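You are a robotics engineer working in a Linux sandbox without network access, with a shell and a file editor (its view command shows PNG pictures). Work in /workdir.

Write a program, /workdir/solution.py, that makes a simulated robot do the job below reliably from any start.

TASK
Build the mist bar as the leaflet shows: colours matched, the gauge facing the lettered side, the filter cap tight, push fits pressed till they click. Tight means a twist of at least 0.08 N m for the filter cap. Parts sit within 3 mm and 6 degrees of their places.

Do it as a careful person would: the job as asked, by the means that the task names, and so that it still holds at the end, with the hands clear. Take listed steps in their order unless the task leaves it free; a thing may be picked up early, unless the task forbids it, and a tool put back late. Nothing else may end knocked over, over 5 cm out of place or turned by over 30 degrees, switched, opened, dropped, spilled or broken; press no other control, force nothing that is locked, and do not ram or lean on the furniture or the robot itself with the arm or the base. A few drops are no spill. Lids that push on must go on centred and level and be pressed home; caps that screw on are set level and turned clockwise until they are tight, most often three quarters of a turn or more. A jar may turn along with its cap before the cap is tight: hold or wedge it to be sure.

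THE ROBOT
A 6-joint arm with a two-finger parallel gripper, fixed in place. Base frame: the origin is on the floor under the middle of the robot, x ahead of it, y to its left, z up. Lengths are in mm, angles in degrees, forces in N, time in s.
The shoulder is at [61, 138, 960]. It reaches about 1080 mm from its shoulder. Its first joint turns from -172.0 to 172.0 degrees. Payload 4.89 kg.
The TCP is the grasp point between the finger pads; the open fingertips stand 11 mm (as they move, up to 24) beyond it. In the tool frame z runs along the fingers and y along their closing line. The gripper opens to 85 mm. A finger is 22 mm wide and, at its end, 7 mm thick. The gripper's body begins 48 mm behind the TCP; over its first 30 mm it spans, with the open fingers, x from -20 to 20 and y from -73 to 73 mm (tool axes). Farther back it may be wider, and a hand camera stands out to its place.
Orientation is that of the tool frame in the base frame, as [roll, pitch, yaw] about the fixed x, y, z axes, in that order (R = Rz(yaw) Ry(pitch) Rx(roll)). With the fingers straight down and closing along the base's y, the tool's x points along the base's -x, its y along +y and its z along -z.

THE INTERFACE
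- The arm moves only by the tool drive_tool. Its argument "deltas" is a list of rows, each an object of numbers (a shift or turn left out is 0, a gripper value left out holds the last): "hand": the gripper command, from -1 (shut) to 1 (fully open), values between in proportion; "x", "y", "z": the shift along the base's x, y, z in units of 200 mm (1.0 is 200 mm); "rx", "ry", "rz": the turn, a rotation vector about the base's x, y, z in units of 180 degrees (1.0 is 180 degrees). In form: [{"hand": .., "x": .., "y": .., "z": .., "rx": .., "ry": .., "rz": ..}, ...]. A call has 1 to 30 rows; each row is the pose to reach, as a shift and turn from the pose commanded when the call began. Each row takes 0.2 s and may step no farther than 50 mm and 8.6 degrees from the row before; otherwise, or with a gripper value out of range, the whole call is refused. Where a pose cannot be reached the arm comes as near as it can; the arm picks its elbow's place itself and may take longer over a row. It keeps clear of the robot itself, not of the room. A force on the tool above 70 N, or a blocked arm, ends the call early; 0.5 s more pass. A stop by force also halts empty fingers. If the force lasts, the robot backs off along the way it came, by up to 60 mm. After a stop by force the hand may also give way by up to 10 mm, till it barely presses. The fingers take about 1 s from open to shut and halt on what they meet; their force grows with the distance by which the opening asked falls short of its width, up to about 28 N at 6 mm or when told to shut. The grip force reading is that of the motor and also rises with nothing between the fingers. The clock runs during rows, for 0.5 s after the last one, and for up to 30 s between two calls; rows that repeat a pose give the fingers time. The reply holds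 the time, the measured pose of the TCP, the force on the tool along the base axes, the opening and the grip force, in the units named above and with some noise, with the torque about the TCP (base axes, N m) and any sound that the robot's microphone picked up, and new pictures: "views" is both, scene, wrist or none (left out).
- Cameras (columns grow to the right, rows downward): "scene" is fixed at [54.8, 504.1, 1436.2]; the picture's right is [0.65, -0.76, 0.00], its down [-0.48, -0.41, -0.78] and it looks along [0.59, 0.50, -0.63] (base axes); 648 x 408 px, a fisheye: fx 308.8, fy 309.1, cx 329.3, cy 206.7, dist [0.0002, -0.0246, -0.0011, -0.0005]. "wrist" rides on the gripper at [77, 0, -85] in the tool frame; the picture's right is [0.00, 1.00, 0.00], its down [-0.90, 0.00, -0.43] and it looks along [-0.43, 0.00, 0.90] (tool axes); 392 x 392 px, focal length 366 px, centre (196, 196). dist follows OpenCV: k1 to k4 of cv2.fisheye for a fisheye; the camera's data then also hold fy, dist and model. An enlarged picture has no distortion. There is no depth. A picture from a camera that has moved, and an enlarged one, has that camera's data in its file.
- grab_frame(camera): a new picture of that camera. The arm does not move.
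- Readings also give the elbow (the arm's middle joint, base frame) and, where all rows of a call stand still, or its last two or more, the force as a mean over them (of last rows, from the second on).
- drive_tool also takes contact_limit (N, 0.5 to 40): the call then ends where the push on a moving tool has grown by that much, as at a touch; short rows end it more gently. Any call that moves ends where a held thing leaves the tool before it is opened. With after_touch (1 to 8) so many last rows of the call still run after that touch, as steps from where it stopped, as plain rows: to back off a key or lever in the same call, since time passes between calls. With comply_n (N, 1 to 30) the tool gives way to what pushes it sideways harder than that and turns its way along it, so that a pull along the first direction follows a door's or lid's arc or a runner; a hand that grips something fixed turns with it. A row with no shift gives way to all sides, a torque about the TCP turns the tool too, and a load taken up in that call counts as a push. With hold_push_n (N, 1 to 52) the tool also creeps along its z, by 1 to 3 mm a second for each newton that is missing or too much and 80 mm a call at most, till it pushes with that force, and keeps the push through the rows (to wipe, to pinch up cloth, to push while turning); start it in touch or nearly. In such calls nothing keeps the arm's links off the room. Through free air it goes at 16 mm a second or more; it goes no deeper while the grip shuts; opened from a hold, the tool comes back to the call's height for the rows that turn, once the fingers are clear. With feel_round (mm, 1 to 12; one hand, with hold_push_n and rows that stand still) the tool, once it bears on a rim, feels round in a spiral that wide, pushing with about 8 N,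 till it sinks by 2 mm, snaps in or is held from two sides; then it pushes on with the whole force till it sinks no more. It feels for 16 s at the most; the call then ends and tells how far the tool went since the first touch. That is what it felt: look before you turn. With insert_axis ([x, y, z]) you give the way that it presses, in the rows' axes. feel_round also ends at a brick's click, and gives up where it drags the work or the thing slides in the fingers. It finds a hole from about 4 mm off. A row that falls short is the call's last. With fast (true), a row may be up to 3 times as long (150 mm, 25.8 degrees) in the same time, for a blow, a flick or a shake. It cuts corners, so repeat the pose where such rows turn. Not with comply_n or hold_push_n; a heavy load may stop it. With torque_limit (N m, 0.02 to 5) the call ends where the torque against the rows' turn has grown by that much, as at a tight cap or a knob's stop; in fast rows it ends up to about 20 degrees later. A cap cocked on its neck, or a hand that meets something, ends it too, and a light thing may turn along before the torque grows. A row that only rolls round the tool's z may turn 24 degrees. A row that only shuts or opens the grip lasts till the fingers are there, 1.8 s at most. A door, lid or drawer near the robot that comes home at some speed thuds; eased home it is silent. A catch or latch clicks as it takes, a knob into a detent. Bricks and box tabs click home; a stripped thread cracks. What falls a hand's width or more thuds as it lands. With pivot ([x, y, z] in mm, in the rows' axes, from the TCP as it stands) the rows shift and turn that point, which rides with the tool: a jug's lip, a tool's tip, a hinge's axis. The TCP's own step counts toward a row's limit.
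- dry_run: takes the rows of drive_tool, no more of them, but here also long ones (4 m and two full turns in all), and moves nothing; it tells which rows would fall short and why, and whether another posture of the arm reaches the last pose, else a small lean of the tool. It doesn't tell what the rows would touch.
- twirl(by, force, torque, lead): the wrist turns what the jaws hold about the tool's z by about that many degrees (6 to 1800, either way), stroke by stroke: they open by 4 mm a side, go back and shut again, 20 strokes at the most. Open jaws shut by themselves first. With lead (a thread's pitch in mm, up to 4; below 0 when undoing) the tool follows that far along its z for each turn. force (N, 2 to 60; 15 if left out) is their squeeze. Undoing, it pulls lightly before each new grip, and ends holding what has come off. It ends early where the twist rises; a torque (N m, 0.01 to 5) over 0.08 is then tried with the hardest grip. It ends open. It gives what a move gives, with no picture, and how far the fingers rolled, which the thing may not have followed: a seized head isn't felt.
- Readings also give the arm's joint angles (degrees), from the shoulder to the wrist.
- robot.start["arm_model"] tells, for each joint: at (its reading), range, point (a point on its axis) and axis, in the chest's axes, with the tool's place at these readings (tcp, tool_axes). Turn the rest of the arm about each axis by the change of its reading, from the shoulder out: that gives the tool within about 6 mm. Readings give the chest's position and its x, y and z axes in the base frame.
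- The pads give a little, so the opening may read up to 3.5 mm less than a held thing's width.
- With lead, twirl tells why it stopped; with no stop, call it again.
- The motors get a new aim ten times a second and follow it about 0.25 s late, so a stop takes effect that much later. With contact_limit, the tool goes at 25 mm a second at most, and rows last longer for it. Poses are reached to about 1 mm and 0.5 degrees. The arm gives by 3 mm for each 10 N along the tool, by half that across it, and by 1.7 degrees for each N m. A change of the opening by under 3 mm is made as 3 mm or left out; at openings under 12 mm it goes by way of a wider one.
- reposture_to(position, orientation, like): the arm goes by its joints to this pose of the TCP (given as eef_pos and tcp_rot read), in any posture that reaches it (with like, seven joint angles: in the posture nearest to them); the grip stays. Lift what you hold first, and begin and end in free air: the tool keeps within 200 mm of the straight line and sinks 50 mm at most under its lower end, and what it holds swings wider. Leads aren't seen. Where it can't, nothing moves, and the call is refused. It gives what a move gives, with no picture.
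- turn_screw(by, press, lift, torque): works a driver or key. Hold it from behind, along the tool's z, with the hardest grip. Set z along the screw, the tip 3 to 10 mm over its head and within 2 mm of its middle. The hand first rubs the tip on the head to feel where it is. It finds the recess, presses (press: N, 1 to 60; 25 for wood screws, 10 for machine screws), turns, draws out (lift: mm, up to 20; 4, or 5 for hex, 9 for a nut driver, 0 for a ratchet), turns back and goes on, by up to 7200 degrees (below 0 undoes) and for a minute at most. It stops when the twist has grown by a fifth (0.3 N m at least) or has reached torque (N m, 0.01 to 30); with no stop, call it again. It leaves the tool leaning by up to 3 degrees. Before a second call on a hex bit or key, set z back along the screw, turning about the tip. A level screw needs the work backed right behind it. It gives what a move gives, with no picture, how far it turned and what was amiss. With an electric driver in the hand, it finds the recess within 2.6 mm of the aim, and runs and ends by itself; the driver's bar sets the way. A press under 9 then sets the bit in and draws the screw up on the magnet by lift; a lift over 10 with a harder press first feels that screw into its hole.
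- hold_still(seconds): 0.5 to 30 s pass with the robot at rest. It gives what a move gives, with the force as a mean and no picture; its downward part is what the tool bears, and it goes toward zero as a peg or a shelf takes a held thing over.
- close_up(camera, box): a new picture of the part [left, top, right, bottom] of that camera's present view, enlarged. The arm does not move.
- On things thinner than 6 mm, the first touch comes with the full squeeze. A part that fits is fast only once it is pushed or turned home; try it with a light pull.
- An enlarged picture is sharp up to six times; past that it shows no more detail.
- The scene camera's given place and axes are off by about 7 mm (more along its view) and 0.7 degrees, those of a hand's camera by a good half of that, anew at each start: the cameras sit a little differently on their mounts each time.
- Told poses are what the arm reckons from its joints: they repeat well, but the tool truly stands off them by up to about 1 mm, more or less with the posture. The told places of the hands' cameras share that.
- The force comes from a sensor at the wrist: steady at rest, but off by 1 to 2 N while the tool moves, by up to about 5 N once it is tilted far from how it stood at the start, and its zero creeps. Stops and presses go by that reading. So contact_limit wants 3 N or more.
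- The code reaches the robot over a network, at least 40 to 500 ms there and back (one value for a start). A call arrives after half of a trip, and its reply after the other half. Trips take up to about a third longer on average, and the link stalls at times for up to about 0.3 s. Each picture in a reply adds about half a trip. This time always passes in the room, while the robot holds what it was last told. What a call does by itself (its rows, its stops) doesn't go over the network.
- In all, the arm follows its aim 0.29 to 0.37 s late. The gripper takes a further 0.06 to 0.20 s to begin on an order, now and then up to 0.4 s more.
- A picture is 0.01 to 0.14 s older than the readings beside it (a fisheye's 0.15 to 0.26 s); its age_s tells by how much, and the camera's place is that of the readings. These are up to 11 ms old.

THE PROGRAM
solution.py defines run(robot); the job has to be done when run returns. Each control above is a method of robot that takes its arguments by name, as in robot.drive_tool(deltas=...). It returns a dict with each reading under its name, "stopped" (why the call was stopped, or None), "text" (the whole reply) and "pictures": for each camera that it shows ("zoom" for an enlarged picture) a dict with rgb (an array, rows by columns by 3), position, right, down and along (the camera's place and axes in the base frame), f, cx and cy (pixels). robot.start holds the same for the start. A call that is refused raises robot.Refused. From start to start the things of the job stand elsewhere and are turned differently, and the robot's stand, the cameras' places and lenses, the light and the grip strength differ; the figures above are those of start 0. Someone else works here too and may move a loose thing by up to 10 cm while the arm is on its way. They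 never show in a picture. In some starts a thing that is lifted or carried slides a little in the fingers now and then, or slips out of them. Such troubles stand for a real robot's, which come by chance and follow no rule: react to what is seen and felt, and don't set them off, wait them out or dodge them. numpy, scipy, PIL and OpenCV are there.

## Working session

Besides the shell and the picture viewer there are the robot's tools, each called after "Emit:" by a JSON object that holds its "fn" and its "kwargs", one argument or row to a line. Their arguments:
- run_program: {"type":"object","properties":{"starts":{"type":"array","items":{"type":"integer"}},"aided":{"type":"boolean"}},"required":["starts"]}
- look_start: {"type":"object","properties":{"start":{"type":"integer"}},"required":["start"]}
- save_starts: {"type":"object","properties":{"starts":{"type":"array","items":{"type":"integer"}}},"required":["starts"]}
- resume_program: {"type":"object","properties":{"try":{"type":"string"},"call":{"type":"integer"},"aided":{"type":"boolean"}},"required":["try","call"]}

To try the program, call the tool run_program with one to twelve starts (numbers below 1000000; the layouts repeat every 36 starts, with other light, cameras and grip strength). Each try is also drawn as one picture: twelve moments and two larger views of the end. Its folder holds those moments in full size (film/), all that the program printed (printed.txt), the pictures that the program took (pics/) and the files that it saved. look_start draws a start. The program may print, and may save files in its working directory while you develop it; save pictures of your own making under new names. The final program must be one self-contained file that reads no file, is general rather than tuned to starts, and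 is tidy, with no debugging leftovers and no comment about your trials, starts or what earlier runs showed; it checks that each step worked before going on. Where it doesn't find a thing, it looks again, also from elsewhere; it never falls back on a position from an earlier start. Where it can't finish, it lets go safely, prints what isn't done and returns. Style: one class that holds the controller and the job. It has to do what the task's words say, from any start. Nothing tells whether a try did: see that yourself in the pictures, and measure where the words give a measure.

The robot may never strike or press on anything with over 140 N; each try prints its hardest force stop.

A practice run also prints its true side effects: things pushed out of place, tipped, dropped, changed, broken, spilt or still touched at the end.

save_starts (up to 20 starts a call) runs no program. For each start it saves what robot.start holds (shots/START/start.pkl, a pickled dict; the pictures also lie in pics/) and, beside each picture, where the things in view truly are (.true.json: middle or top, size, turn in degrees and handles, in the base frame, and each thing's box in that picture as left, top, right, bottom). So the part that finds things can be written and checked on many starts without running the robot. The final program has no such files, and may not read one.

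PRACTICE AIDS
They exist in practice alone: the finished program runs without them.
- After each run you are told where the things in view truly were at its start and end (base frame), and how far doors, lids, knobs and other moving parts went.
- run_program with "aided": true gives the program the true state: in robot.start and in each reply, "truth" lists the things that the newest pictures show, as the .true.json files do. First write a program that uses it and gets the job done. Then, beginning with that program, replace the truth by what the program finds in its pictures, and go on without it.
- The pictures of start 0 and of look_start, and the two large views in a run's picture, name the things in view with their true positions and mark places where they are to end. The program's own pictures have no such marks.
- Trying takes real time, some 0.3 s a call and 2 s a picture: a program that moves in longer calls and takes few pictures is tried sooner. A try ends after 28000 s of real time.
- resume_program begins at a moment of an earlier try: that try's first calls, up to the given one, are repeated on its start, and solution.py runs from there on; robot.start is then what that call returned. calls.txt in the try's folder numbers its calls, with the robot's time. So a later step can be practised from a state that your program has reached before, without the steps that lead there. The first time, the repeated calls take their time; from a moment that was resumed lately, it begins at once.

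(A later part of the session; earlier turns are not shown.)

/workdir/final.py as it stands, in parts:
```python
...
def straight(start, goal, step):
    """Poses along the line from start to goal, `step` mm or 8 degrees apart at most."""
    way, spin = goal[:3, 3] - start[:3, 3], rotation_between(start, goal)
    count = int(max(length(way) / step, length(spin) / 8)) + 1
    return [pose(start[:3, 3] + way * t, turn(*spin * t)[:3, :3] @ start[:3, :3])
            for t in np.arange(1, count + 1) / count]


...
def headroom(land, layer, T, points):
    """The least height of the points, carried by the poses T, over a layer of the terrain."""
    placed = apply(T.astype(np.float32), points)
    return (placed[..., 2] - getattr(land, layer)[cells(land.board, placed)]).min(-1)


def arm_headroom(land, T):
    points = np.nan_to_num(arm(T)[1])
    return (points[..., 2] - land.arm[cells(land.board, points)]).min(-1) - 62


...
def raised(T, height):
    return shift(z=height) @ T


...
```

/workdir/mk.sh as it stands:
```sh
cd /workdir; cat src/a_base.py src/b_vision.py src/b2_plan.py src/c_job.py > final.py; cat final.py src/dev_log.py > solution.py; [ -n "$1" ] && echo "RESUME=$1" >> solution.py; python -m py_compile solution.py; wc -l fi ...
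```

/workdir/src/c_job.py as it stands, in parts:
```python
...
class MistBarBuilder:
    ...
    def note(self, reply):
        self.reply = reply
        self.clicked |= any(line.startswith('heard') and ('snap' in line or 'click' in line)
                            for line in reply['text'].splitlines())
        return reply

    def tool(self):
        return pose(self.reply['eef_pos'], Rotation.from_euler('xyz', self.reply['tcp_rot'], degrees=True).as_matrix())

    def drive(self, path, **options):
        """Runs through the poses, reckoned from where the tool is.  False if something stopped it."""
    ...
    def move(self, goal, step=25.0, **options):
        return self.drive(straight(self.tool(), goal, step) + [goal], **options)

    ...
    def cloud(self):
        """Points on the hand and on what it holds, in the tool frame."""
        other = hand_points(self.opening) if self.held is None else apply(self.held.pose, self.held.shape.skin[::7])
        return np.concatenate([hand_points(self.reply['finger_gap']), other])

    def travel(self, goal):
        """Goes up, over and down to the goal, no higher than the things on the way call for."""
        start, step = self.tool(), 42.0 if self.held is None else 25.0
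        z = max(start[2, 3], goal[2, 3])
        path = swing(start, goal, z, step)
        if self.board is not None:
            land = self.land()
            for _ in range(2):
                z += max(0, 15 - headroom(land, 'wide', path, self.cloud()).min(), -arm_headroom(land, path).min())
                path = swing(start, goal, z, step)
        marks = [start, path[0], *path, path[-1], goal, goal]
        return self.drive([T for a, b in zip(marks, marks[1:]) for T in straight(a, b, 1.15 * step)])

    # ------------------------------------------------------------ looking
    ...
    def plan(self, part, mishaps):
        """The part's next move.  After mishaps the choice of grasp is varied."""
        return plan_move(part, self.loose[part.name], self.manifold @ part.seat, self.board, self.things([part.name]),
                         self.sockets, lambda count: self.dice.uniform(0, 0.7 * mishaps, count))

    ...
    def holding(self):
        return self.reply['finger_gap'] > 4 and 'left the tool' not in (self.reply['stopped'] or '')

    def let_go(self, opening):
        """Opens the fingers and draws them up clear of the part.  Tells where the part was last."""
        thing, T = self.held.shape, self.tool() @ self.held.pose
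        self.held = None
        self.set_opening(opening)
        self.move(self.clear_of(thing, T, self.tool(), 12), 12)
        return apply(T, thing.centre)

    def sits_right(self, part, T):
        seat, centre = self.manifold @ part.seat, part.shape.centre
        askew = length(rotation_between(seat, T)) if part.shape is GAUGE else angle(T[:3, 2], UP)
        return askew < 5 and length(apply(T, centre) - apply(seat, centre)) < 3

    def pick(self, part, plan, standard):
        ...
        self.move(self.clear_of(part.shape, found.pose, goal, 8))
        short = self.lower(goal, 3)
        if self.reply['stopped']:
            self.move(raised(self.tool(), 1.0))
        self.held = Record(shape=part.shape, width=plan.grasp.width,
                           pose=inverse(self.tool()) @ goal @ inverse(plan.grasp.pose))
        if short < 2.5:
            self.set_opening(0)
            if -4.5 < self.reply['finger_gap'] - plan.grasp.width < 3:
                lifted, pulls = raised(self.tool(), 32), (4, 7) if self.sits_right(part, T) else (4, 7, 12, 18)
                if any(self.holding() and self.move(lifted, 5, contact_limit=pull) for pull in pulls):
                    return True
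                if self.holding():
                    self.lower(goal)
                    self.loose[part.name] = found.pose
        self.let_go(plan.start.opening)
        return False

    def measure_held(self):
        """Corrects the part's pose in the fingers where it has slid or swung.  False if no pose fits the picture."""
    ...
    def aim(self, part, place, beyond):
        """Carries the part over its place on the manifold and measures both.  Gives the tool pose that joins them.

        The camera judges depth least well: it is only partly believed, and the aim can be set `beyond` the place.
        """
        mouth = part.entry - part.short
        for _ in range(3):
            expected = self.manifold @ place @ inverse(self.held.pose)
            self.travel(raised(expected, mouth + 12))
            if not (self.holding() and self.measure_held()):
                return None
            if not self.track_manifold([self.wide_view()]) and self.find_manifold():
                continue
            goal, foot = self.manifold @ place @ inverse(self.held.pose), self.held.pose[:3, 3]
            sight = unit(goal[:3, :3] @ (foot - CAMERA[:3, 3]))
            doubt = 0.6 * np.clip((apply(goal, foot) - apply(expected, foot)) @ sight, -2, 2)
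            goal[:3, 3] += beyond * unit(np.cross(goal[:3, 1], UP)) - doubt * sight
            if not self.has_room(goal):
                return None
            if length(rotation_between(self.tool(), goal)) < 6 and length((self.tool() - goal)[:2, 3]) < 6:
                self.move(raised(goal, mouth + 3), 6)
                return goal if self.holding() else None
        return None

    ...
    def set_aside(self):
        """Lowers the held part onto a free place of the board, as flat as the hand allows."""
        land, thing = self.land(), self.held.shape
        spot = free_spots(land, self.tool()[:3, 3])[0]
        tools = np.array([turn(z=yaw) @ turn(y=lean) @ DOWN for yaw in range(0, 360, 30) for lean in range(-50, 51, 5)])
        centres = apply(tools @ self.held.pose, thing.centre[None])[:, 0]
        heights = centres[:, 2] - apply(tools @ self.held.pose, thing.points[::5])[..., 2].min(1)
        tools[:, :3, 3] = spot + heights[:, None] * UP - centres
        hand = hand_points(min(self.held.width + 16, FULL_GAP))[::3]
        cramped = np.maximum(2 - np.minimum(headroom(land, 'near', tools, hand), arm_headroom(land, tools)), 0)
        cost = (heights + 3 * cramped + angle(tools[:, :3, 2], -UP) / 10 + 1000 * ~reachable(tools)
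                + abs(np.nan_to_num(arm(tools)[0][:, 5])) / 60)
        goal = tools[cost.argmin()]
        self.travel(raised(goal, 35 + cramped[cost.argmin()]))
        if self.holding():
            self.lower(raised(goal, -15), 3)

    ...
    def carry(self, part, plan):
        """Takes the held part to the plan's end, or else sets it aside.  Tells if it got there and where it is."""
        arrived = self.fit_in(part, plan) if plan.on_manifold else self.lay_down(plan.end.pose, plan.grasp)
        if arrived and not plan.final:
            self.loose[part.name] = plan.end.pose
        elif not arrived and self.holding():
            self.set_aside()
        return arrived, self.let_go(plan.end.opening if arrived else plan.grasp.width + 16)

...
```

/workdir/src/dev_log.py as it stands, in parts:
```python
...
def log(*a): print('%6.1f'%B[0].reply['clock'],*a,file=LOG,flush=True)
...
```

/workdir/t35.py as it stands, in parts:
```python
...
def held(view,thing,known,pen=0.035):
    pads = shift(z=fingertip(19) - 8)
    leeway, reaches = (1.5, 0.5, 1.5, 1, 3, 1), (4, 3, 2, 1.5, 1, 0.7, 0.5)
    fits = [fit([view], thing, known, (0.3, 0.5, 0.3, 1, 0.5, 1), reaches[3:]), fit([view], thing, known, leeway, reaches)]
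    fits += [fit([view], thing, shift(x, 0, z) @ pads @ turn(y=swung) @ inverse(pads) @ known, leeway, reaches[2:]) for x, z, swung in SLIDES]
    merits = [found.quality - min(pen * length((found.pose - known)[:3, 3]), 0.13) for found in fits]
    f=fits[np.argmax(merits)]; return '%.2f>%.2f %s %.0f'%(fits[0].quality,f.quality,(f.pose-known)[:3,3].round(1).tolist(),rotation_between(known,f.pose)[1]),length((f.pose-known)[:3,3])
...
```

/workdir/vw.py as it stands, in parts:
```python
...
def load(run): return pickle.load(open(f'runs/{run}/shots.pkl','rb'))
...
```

View /workdir/tmp/a.png

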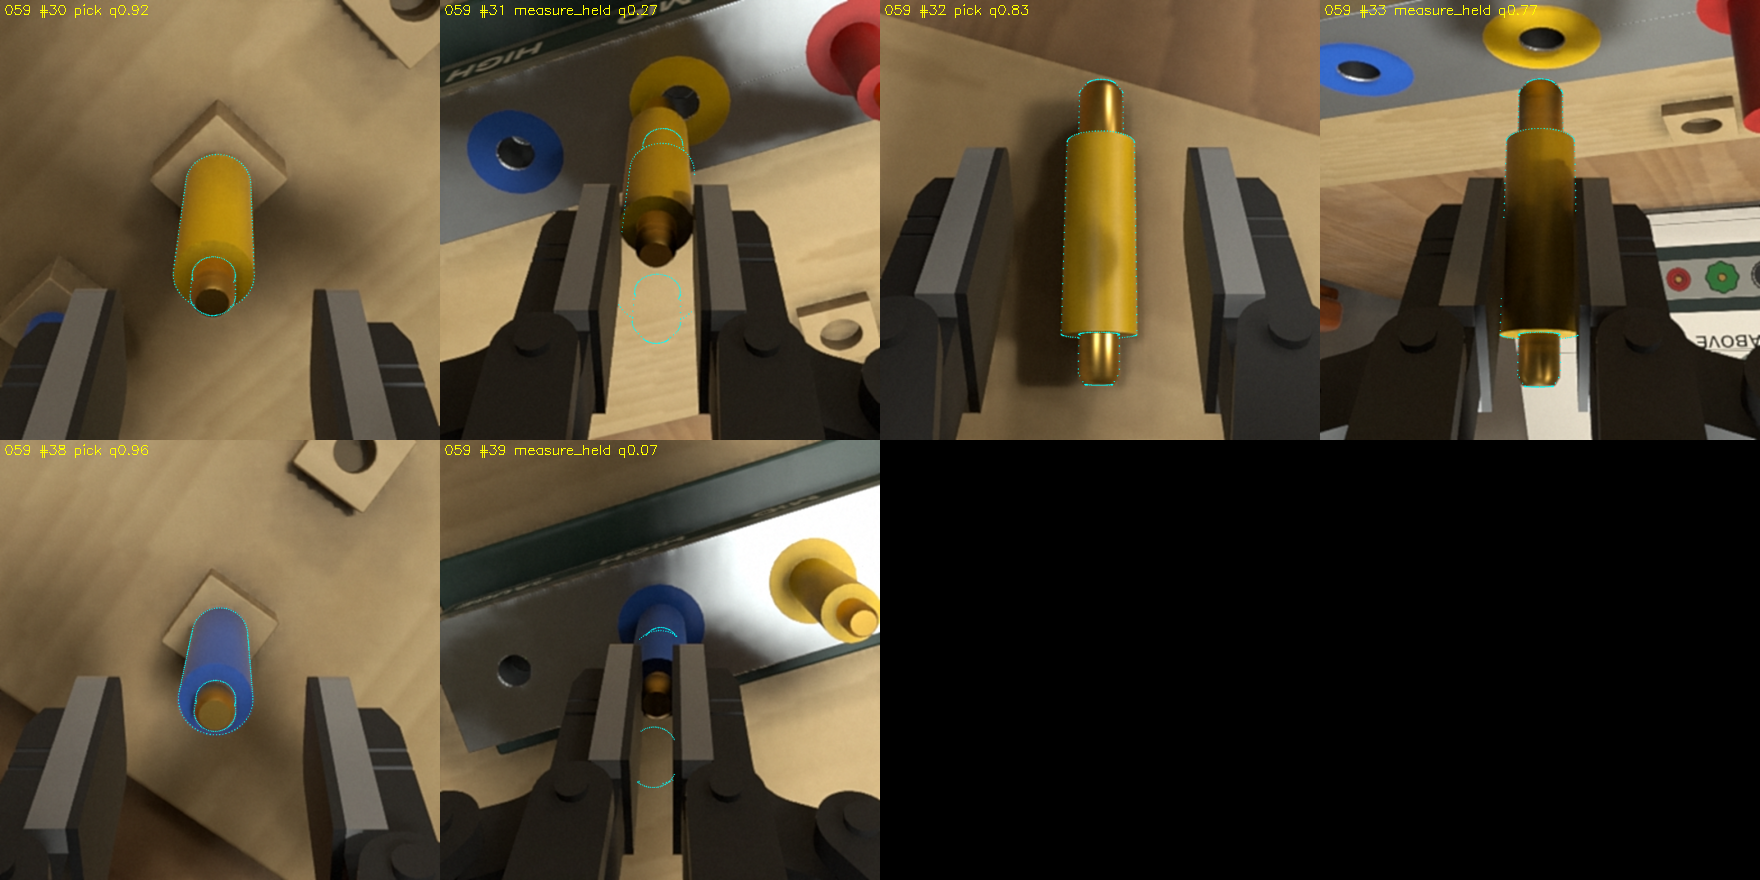

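```bash
cd /workdir && grep -h -o -E 'heard: [a-z, ]+' runs/0[23]*/log.txt | sort | uniq -c; grep -E 'heard' runs/032_start3059/log.txt | cut -c1-90 | tail -8; python - <<'E'
p='src/c_job.py'; s=open(p).read()
def rep(old,new):
    global s
    assert s.count(old)==1,(s.count(old),old)
    s=s.replace(old,new)
rep('''        self.clicked |= any(line.startswith('heard') and ('snap' in line or 'click' in line)
                            for line in reply['text'].splitlines())
''','''        heard = ' '.join(line for line in reply['text'].splitlines() if line.startswith('heard'))
        self.clicked = 'snap' in heard or 'click' in heard or self.clicked and 'pop' not in heard
''')
rep('''    def travel(self, goal):
        """Goes up, over and down to the goal, no higher than the things on the way call for."""
''','''    def travel(self, goal, margin=15):
        """Goes up, over and down to the goal, no higher than the things on the way call for.

        A held part may have slid down in the fingers, so it is brought down by touch.
        """
''')
rep('''                z += max(0, 15 - headroom(land, 'wide', path, self.cloud()).min(), -arm_headroom(land, path).min())
''','''                z += max(0, margin - headroom(land, 'wide', path, self.cloud()).min(), -arm_headroom(land, path).min())
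''')
rep('''        marks = [start, path[0], *path, path[-1], goal, goal]
        return self.drive([T for a, b in zip(marks, marks[1:]) for T in straight(a, b, 1.15 * step)])
''','''        marks = [start, path[0], *path, path[-1]] + [goal, goal] * (self.held is None)
        if self.drive([T for a, b in zip(marks, marks[1:]) for T in straight(a, b, 1.15 * step)]) and self.held:
            self.move(goal, 5, contact_limit=6)
''')
rep('''    def let_go(self, opening):
''','''    def gripping(self):
        """Are the fingers as far apart as the grasp has them?"""
        return self.holding() and -4.5 < self.reply['finger_gap'] - self.held.width < 3

    def lift(self, pulls=(4, 7)):
        """Draws the held part up with growing pulls.  False if it is stuck or has left the fingers."""
        lifted = raised(self.tool(), 32)
        for pull in pulls:
            if self.holding():
                self.move(lifted, 5, contact_limit=pull)
                if not self.reply['stopped']:
                    return True
        return False

    def let_go(self, opening):
''')
rep('''            if -4.5 < self.reply['finger_gap'] - plan.grasp.width < 3:
                lifted, pulls = raised(self.tool(), 32), (4, 7) if self.sits_right(part, T) else (4, 7, 12, 18)
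                if any(self.holding() and self.move(lifted, 5, contact_limit=pull) for pull in pulls):
                    return True
''','''            if self.gripping():
                if self.lift() or not self.sits_right(part, T) and self.lift((12, 18, 7)):
                    return True
''')
rep('''            if not (self.holding() and self.measure_held()):
                return None
''','''            if not (self.gripping() and self.measure_held()):
                return None
''')
rep('''                self.move(raised(goal, mouth + 3), 6)
''','''                self.move(raised(goal, mouth + 3), 5, contact_limit=6)
''')
rep('''        if not (self.holding() and self.measure_held()):
            return False
''','''        if not (self.gripping() and self.measure_held()):
            return False
''')
rep('''        """Lowers the held part onto a free place of the board, as flat as the hand allows."""
''','''        """Lowers the held part onto a free place of the board, as flat as the hand allows, unless it is stuck."""
        if not self.lift():
            return
''')
rep('''        self.travel(raised(goal, 35 + cramped[cost.argmin()]))
''','''        self.travel(raised(goal, 35 + cramped[cost.argmin()]), 40)
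''')
rep('''        elif not arrived and self.holding():
''','''        elif not arrived:
''')
open(p,'w').write(s)
E
grep -n "self.travel(" src/c_job.py | grep -v "^\S*\s*self.travel"; sh mk.sh "('/workdir/runs/032_start3059/data.pkl',215,$(python -c "
import pickle;print(pickle.load(open('runs/032_start3059/data.pkl','rb'))['pics'][0]['f'])"))"; awk 'length>120' final.py; tail -1 solution.py
```

```text
      4 heard: pop
      1 heard: pop 
      9 heard: snap
    463 heard: snap 
      1 heard: snap, snap 
      2 heard: thud
 629.5     call 205 drive_tool heard: snap F [-2.7, 0.8, 13.1] gap 14.9
 746.0     call 254 drive_tool heard: snap F [-1.5, -2.2, 16.8] gap 14.9
 787.8     call 271 drive_tool heard: snap F [1.5, -0.5, 2.4] gap 7.9
1052.2     call 340 drive_tool heard: pop|stopped in row 5: the force on the tool changed 
1141.5     call 377 drive_tool heard: snap F [-1.2, -0.3, 12.7] gap 18.7
1228.9     call 413 drive_tool heard: snap F [-1.9, -1.1, 14.5] gap 18.7
1283.0     call 439 drive_tool heard: snap, snap F [-1.7, -1.7, 5.1] gap 18.7
1474.7     call 513 drive_tool heard: snap F [-2.3, -1.1, 18.7] gap 18.0
1569 final.py
RESUME=('/workdir/runs/032_start3059/data.pkl',215,366.2)
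```

Emit:
{"fn": "resume_program", "kwargs": {
  "try": "032_start3059",
  "call": 215
}}

```text
start 3059: the program ran to its end; ended at 1290 s after 297 calls; force stops 0; side effects: none; picture: runs/033_start3059/film.png
truly, at the start (base frame, mm): mist bar manifold middle [672.0, 396.0, 760.0], turned -47.0 degrees; filter cartridge middle [533.0, 537.0, 754.0], turned 168.0 degrees; riser pipe middle [832.0, 230.0, 739.0], turned 72.0 degrees; mist nozzle middle [908.0, 302.0, 741.0], turned -121.0 degrees; riser pipe middle [844.0, 174.0, 763.0], turned -47.0 degrees; mist nozzle middle [685.0, 492.0, 741.0], turned 71.0 degrees; riser pipe middle [885.0, 130.0, 769.0], turned -47.0 degrees; mist nozzle middle [816.0, 272.0, 741.0], turned -173.0 degrees; filter cap middle [327.0, 561.0, 747.0], turned 76.0 degrees; valve wheel middle [925.0, 213.0, 743.0], turned 81.0 degrees; pressure gauge middle [461.0, 604.0, 741.0], turned -166.0 degrees
truly, at the end (base frame, mm): mist bar manifold middle [672.0, 396.0, 760.0], turned -47.0 degrees; riser pipe middle [658.0, 410.0, 782.0], turned -170.0 degrees; mist nozzle middle [658.0, 410.0, 811.0], turned 111.0 degrees; riser pipe middle [693.0, 374.0, 788.0], turned -75.0 degrees; mist nozzle middle [693.0, 374.0, 823.0], turned -97.0 degrees; riser pipe middle [727.0, 337.0, 794.0], turned -20.0 degrees; mist nozzle middle [727.0, 337.0, 836.0], turned -41.0 degrees; filter cap middle [590.0, 483.0, 786.0], turned 50.0 degrees; valve wheel middle [624.0, 447.0, 789.0], turned 43.0 degrees; pressure gauge middle [761.0, 301.0, 788.0], turned -47.0 degrees; mist bar board middle [683.0, 399.0, 732.0], turned -47.0 degrees
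truly, parts that move: saucers drawer slides from 0 (shut) to 270 (open) mm: 0 at the start, 0 to 0 on the way, 0 at the end
The mist bar is built.
```

```bash
cd /workdir && cat > sl.sh <<'E'
# sl.sh RUN FROM TO : short log between two times
grep -v -E 'nudge|seen_at_seat|  rec |has_room True|array' runs/$1/log.txt | sed 's/the force on the tool changed by as much as was asked; the commanded pose now lies on the row.s line, as far along as the tool got/TOUCH/; s/np.float64//g' | cut -c1-190 | awk -v a=$2 -v b=$3 '$1>=a && $1<=b'
E
python st.py 033 30 | head -1 | cut -c1-600; sh sl.sh 033_start3059 650 900 | head -70
```

```text
start3059 1290.2 81 plans 10 | 687.2 insert False; 703.3 insert False; 719.2 insert False; 737.4 ASIDE yris; 759.1 search True; held#8 yris 45>44 w15 q0.74>0.84 d7.9 r8; feel yris; 825.6 insert False; feel yris; SLIP@881.0 bris; 882.8 ASIDE bris; 904.8 search True
 651.6 [215] secure None
 651.6 [215] plan yellow riser tilt 0>0 w15 cost1.5/5.5 open 31,31 final
 663.1   fit#0 pick yellow riser q0.93 shown 166 d [-0.1, -0.1, 0.0] rot [0.0, 0.0, 0.9]
 667.1 [219] lower (0.0, 'F', [-0.2, 0.5, 1.0], 'gap', 30.7)
 670.9 [221] pick yellow riser True
 676.0   fit#1 measure_held yellow riser q0.42 shown 153 d [0.3, -0.1, 0.1] rot [-1.9, 0.1, 0.0]
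 676.0 [224] measure_held (np.True_, '#1', 'q0 0.42', 'best', [9], [(0.46)], 'tip', [-0.1, 1.0, 0.2], 'rot', [-1.8, -2.2, -0.0])
 676.0   fit#2 track_manifold MANIFOLD_TOP q0.86 shown 528 d [-0.2, 0.1, 0.0] rot [-0.0, -0.0, 0.1]
 676.0     call 226 drive_tool stopped in row 3: TOUCH F [0.0, 1.0, 0.5] gap 14.9
 679.5     call 228 drive_tool stopped in row 2: TOUCH F [0.1, 0.4, 0.8] gap 14.9
 680.6 [228] lower (19.6, 'F', [-0.1, -0.5, 0.3], 'gap', 14.9)
 684.5 [231] ease_in 19.2
 687.2 [233] insert yellow riser False
 692.1   fit#3 measure_held yellow riser q0.46 shown 151 d [0.1, -0.0, 0.1] rot [-0.3, 0.2, -0.0]
 692.1 [237] measure_held (np.True_, '#3', 'q0 0.46', 'best', [0], [(0.46)], 'tip', [0.3, 0.1, 0.1], 'rot', [-0.3, 0.2, -0.0])
 692.1   fit#4 track_manifold MANIFOLD_TOP q0.90 shown 547 d [0.4, -0.0, 0.2] rot [-0.0, -0.0, -0.0]
 692.1     call 239 drive_tool stopped in row 3: TOUCH F [0.5, 0.1, 0.5] gap 14.9
 695.7     call 241 drive_tool stopped in row 2: TOUCH F [0.5, 0.3, 1.1] gap 14.9
 696.7 [241] lower (19.0, 'F', [0.1, -0.1, 0.3], 'gap', 14.9)
 700.7 [244] ease_in 18.6
 703.3 [246] insert yellow riser False
 708.0   fit#5 measure_held yellow riser q0.43 shown 142 d [0.1, 0.2, 0.0] rot [-0.1, 0.2, -0.0]
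 708.0 [250] measure_held (np.True_, '#5', 'q0 0.43', 'best', [9], [(0.45)], 'tip', [-0.6, 0.1, 0.4], 'rot', [-0.0, -0.2, -0.0])
 708.0   fit#6 track_manifold MANIFOLD_TOP q0.88 shown 545 d [0.0, 0.0, -0.0] rot [-0.0, -0.0, -0.0]
 708.0     call 252 drive_tool stopped in row 3: TOUCH F [-0.4, 0.5, 0.1] gap 14.9
 711.6     call 254 drive_tool stopped in row 2: TOUCH F [0.5, 0.0, 0.3] gap 14.9
 712.6 [254] lower (19.0, 'F', [1.0, -0.4, 0.1], 'gap', 14.9)
 716.5 [257] ease_in 18.8
 719.2 [259] insert yellow riser False
 720.9 [260] fit_in yellow riser False
 733.1     call 264 drive_tool stopped in row 11: TOUCH F [-1.3, -1.2, 1.4] gap 14.9
 737.4 [265] lower (0.7, 'F', [-1.4, -1.5, 3.1], 'gap', 14.9)
 737.4 [265] set_aside [376.6, 558.6, 756.7, 179.8, 50.1, -120.0]
 740.9 [267] carry yellow riser (False, 'left at', [-330.6, -88.5, -29.9])
 759.1 [274] search yellow riser True
 759.1 [274] plan yellow riser tilt 45>44 w15 cost3.0/9.5 open 31,31 final
 774.9   fit#7 pick yellow riser q0.84 shown 179 d [0.3, -0.2, -0.1] rot [-0.0, 0.0, -0.1]
 778.2 [278] lower (0.6, 'F', [-1.3, -2.1, 0.6], 'gap', 31.7)
 782.2 [280] pick yellow riser True
 790.9   fit#8 measure_held yellow riser q0.74 shown 117 d [-0.2, 1.0, 0.0] rot [0.0, 0.1, -0.0]
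 790.9 [283] measure_held (np.True_, '#8', 'q0 0.74', 'best', [4], [(0.84)], 'tip', [4.9, 0.7, 6.1], 'rot', [0.3, 8.3, 0.2])
 790.9   fit#9 track_manifold MANIFOLD_TOP q0.84 shown 415 d [0.0, -0.1, 0.3] rot [0.0, 0.0, -0.0]
 794.8   fit#10 measure_held yellow riser q0.86 shown 159 d [0.2, 0.1, 0.2] rot [0.1, 0.3, 0.1]
 794.8 [287] measure_held (np.True_, '#10', 'q0 0.86', 'best', [0], [(0.86)], 'tip', [0.3, 0.0, 0.3], 'rot', [0.1, 0.3, 0.1])
 794.8   fit#11 track_manifold MANIFOLD_TOP q0.84 shown 434 d [0.1, 0.0, 0.2] rot [0.0, 0.0, 0.0]
 798.3     call 291 drive_tool stopped in row 3: TOUCH F [0.5, -0.1, -0.2] gap 14.9
 799.6 [291] lower (11.5, 'F', [-0.1, -0.1, 2.1], 'gap', 14.9)
 802.2 [293] ease_in 11.4
 802.2     call 294 drive_tool .5]|mean force: [0.06, -0.49, 5.9]|moment: [0.15, 0.36, 0.08]|finger_gap: 14.9|grasp_force: 32.5|joint angles: [12.8, 61.4, 0.0, 43.0, 72.9, 70.7, 27.3]|elbow:
 821.7 [296] ease_in 9.4
 825.6 [299] insert yellow riser False
 830.2   fit#12 measure_held yellow riser q0.76 shown 157 d [-1.3, 0.7, -1.0] rot [-1.0, 0.1, -0.6]
 830.2 [303] measure_held (np.True_, '#12', 'q0 0.76', 'best', [0], [(0.76)], 'tip', [-1.3, 1.4, -1.0], 'rot', [-1.0, 0.1, -0.6])
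 830.2   fit#13 track_manifold MANIFOLD_TOP q0.87 shown 439 d [0.1, 0.1, 0.3] rot [0.0, 0.0, -0.0]
 833.6     call 307 drive_tool stopped in row 4: TOUCH F [0.4, 0.2, -0.7] gap 14.9
 835.0 [307] lower (9.5, 'F', [0.0, 0.1, 1.3], 'gap', 14.9)
 837.7 [309] ease_in 9.4
 837.7     call 310 drive_tool 0, 45.9, 76.3, 71.8, 28.3]|elbow: [419.0, 91.1, 1167.8]|joints allow a turn about the tool's z of: [140.0, -200.0]|the tool went since the first touch: [-1.7, 
 843.9 [310] ease_in -4.4
 843.9 [310] ease_in 0.6
 843.9 [310] insert yellow riser True
 843.9 [310] fit_in yellow riser True
 847.1 [312] carry yellow riser (True, 'left at', [24.5, 0.5, 12.8])
 861.1   fit#14 track_manifold MANIFOLD_TOP q0.84 shown 1229 d [-0.2, -0.2, -0.6] rot [-0.0, -0.0, -0.1]
 861.1 [317] look_at_seat yellow riser lean 0.2
 861.1 [317] confirm yellow riser True
 861.1 [317] add yellow riser True
 861.1 [317] plan blue riser tilt 15>14 w15 cost1.6/5.9 open 31,31 final
 872.8   fit#17 pick blue riser q0.96 shown 193 d [0.0, -0.3, 0.0] rot [-0.0, 0.0, -0.0]
 877.0 [321] lower (-0.1, 'F', [0.1, -0.7, 1.4], 'gap', 30.7)
```

```bash
cd /workdir && sh mk.sh && wc -l final.py solution.py && grep -n "RESUME" solution.py | head
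```

```text
1569 final.py
  1569 final.py
  1649 solution.py
  3218 total
1637:        if RESUME:
1638:            b.robot.start=dict(robot.start,pictures={'wrist':dict(f=RESUME[2],cx=196,cy=196,rgb=np.zeros((392,392,3)))})
1639:            vars(b).update(pickle.load(open(RESUME[0],'rb'))['states'][RESUME[1]]); b.robot.n=RESUME[1]
1642:        if not RESUME:
1649:RESUME=None
```

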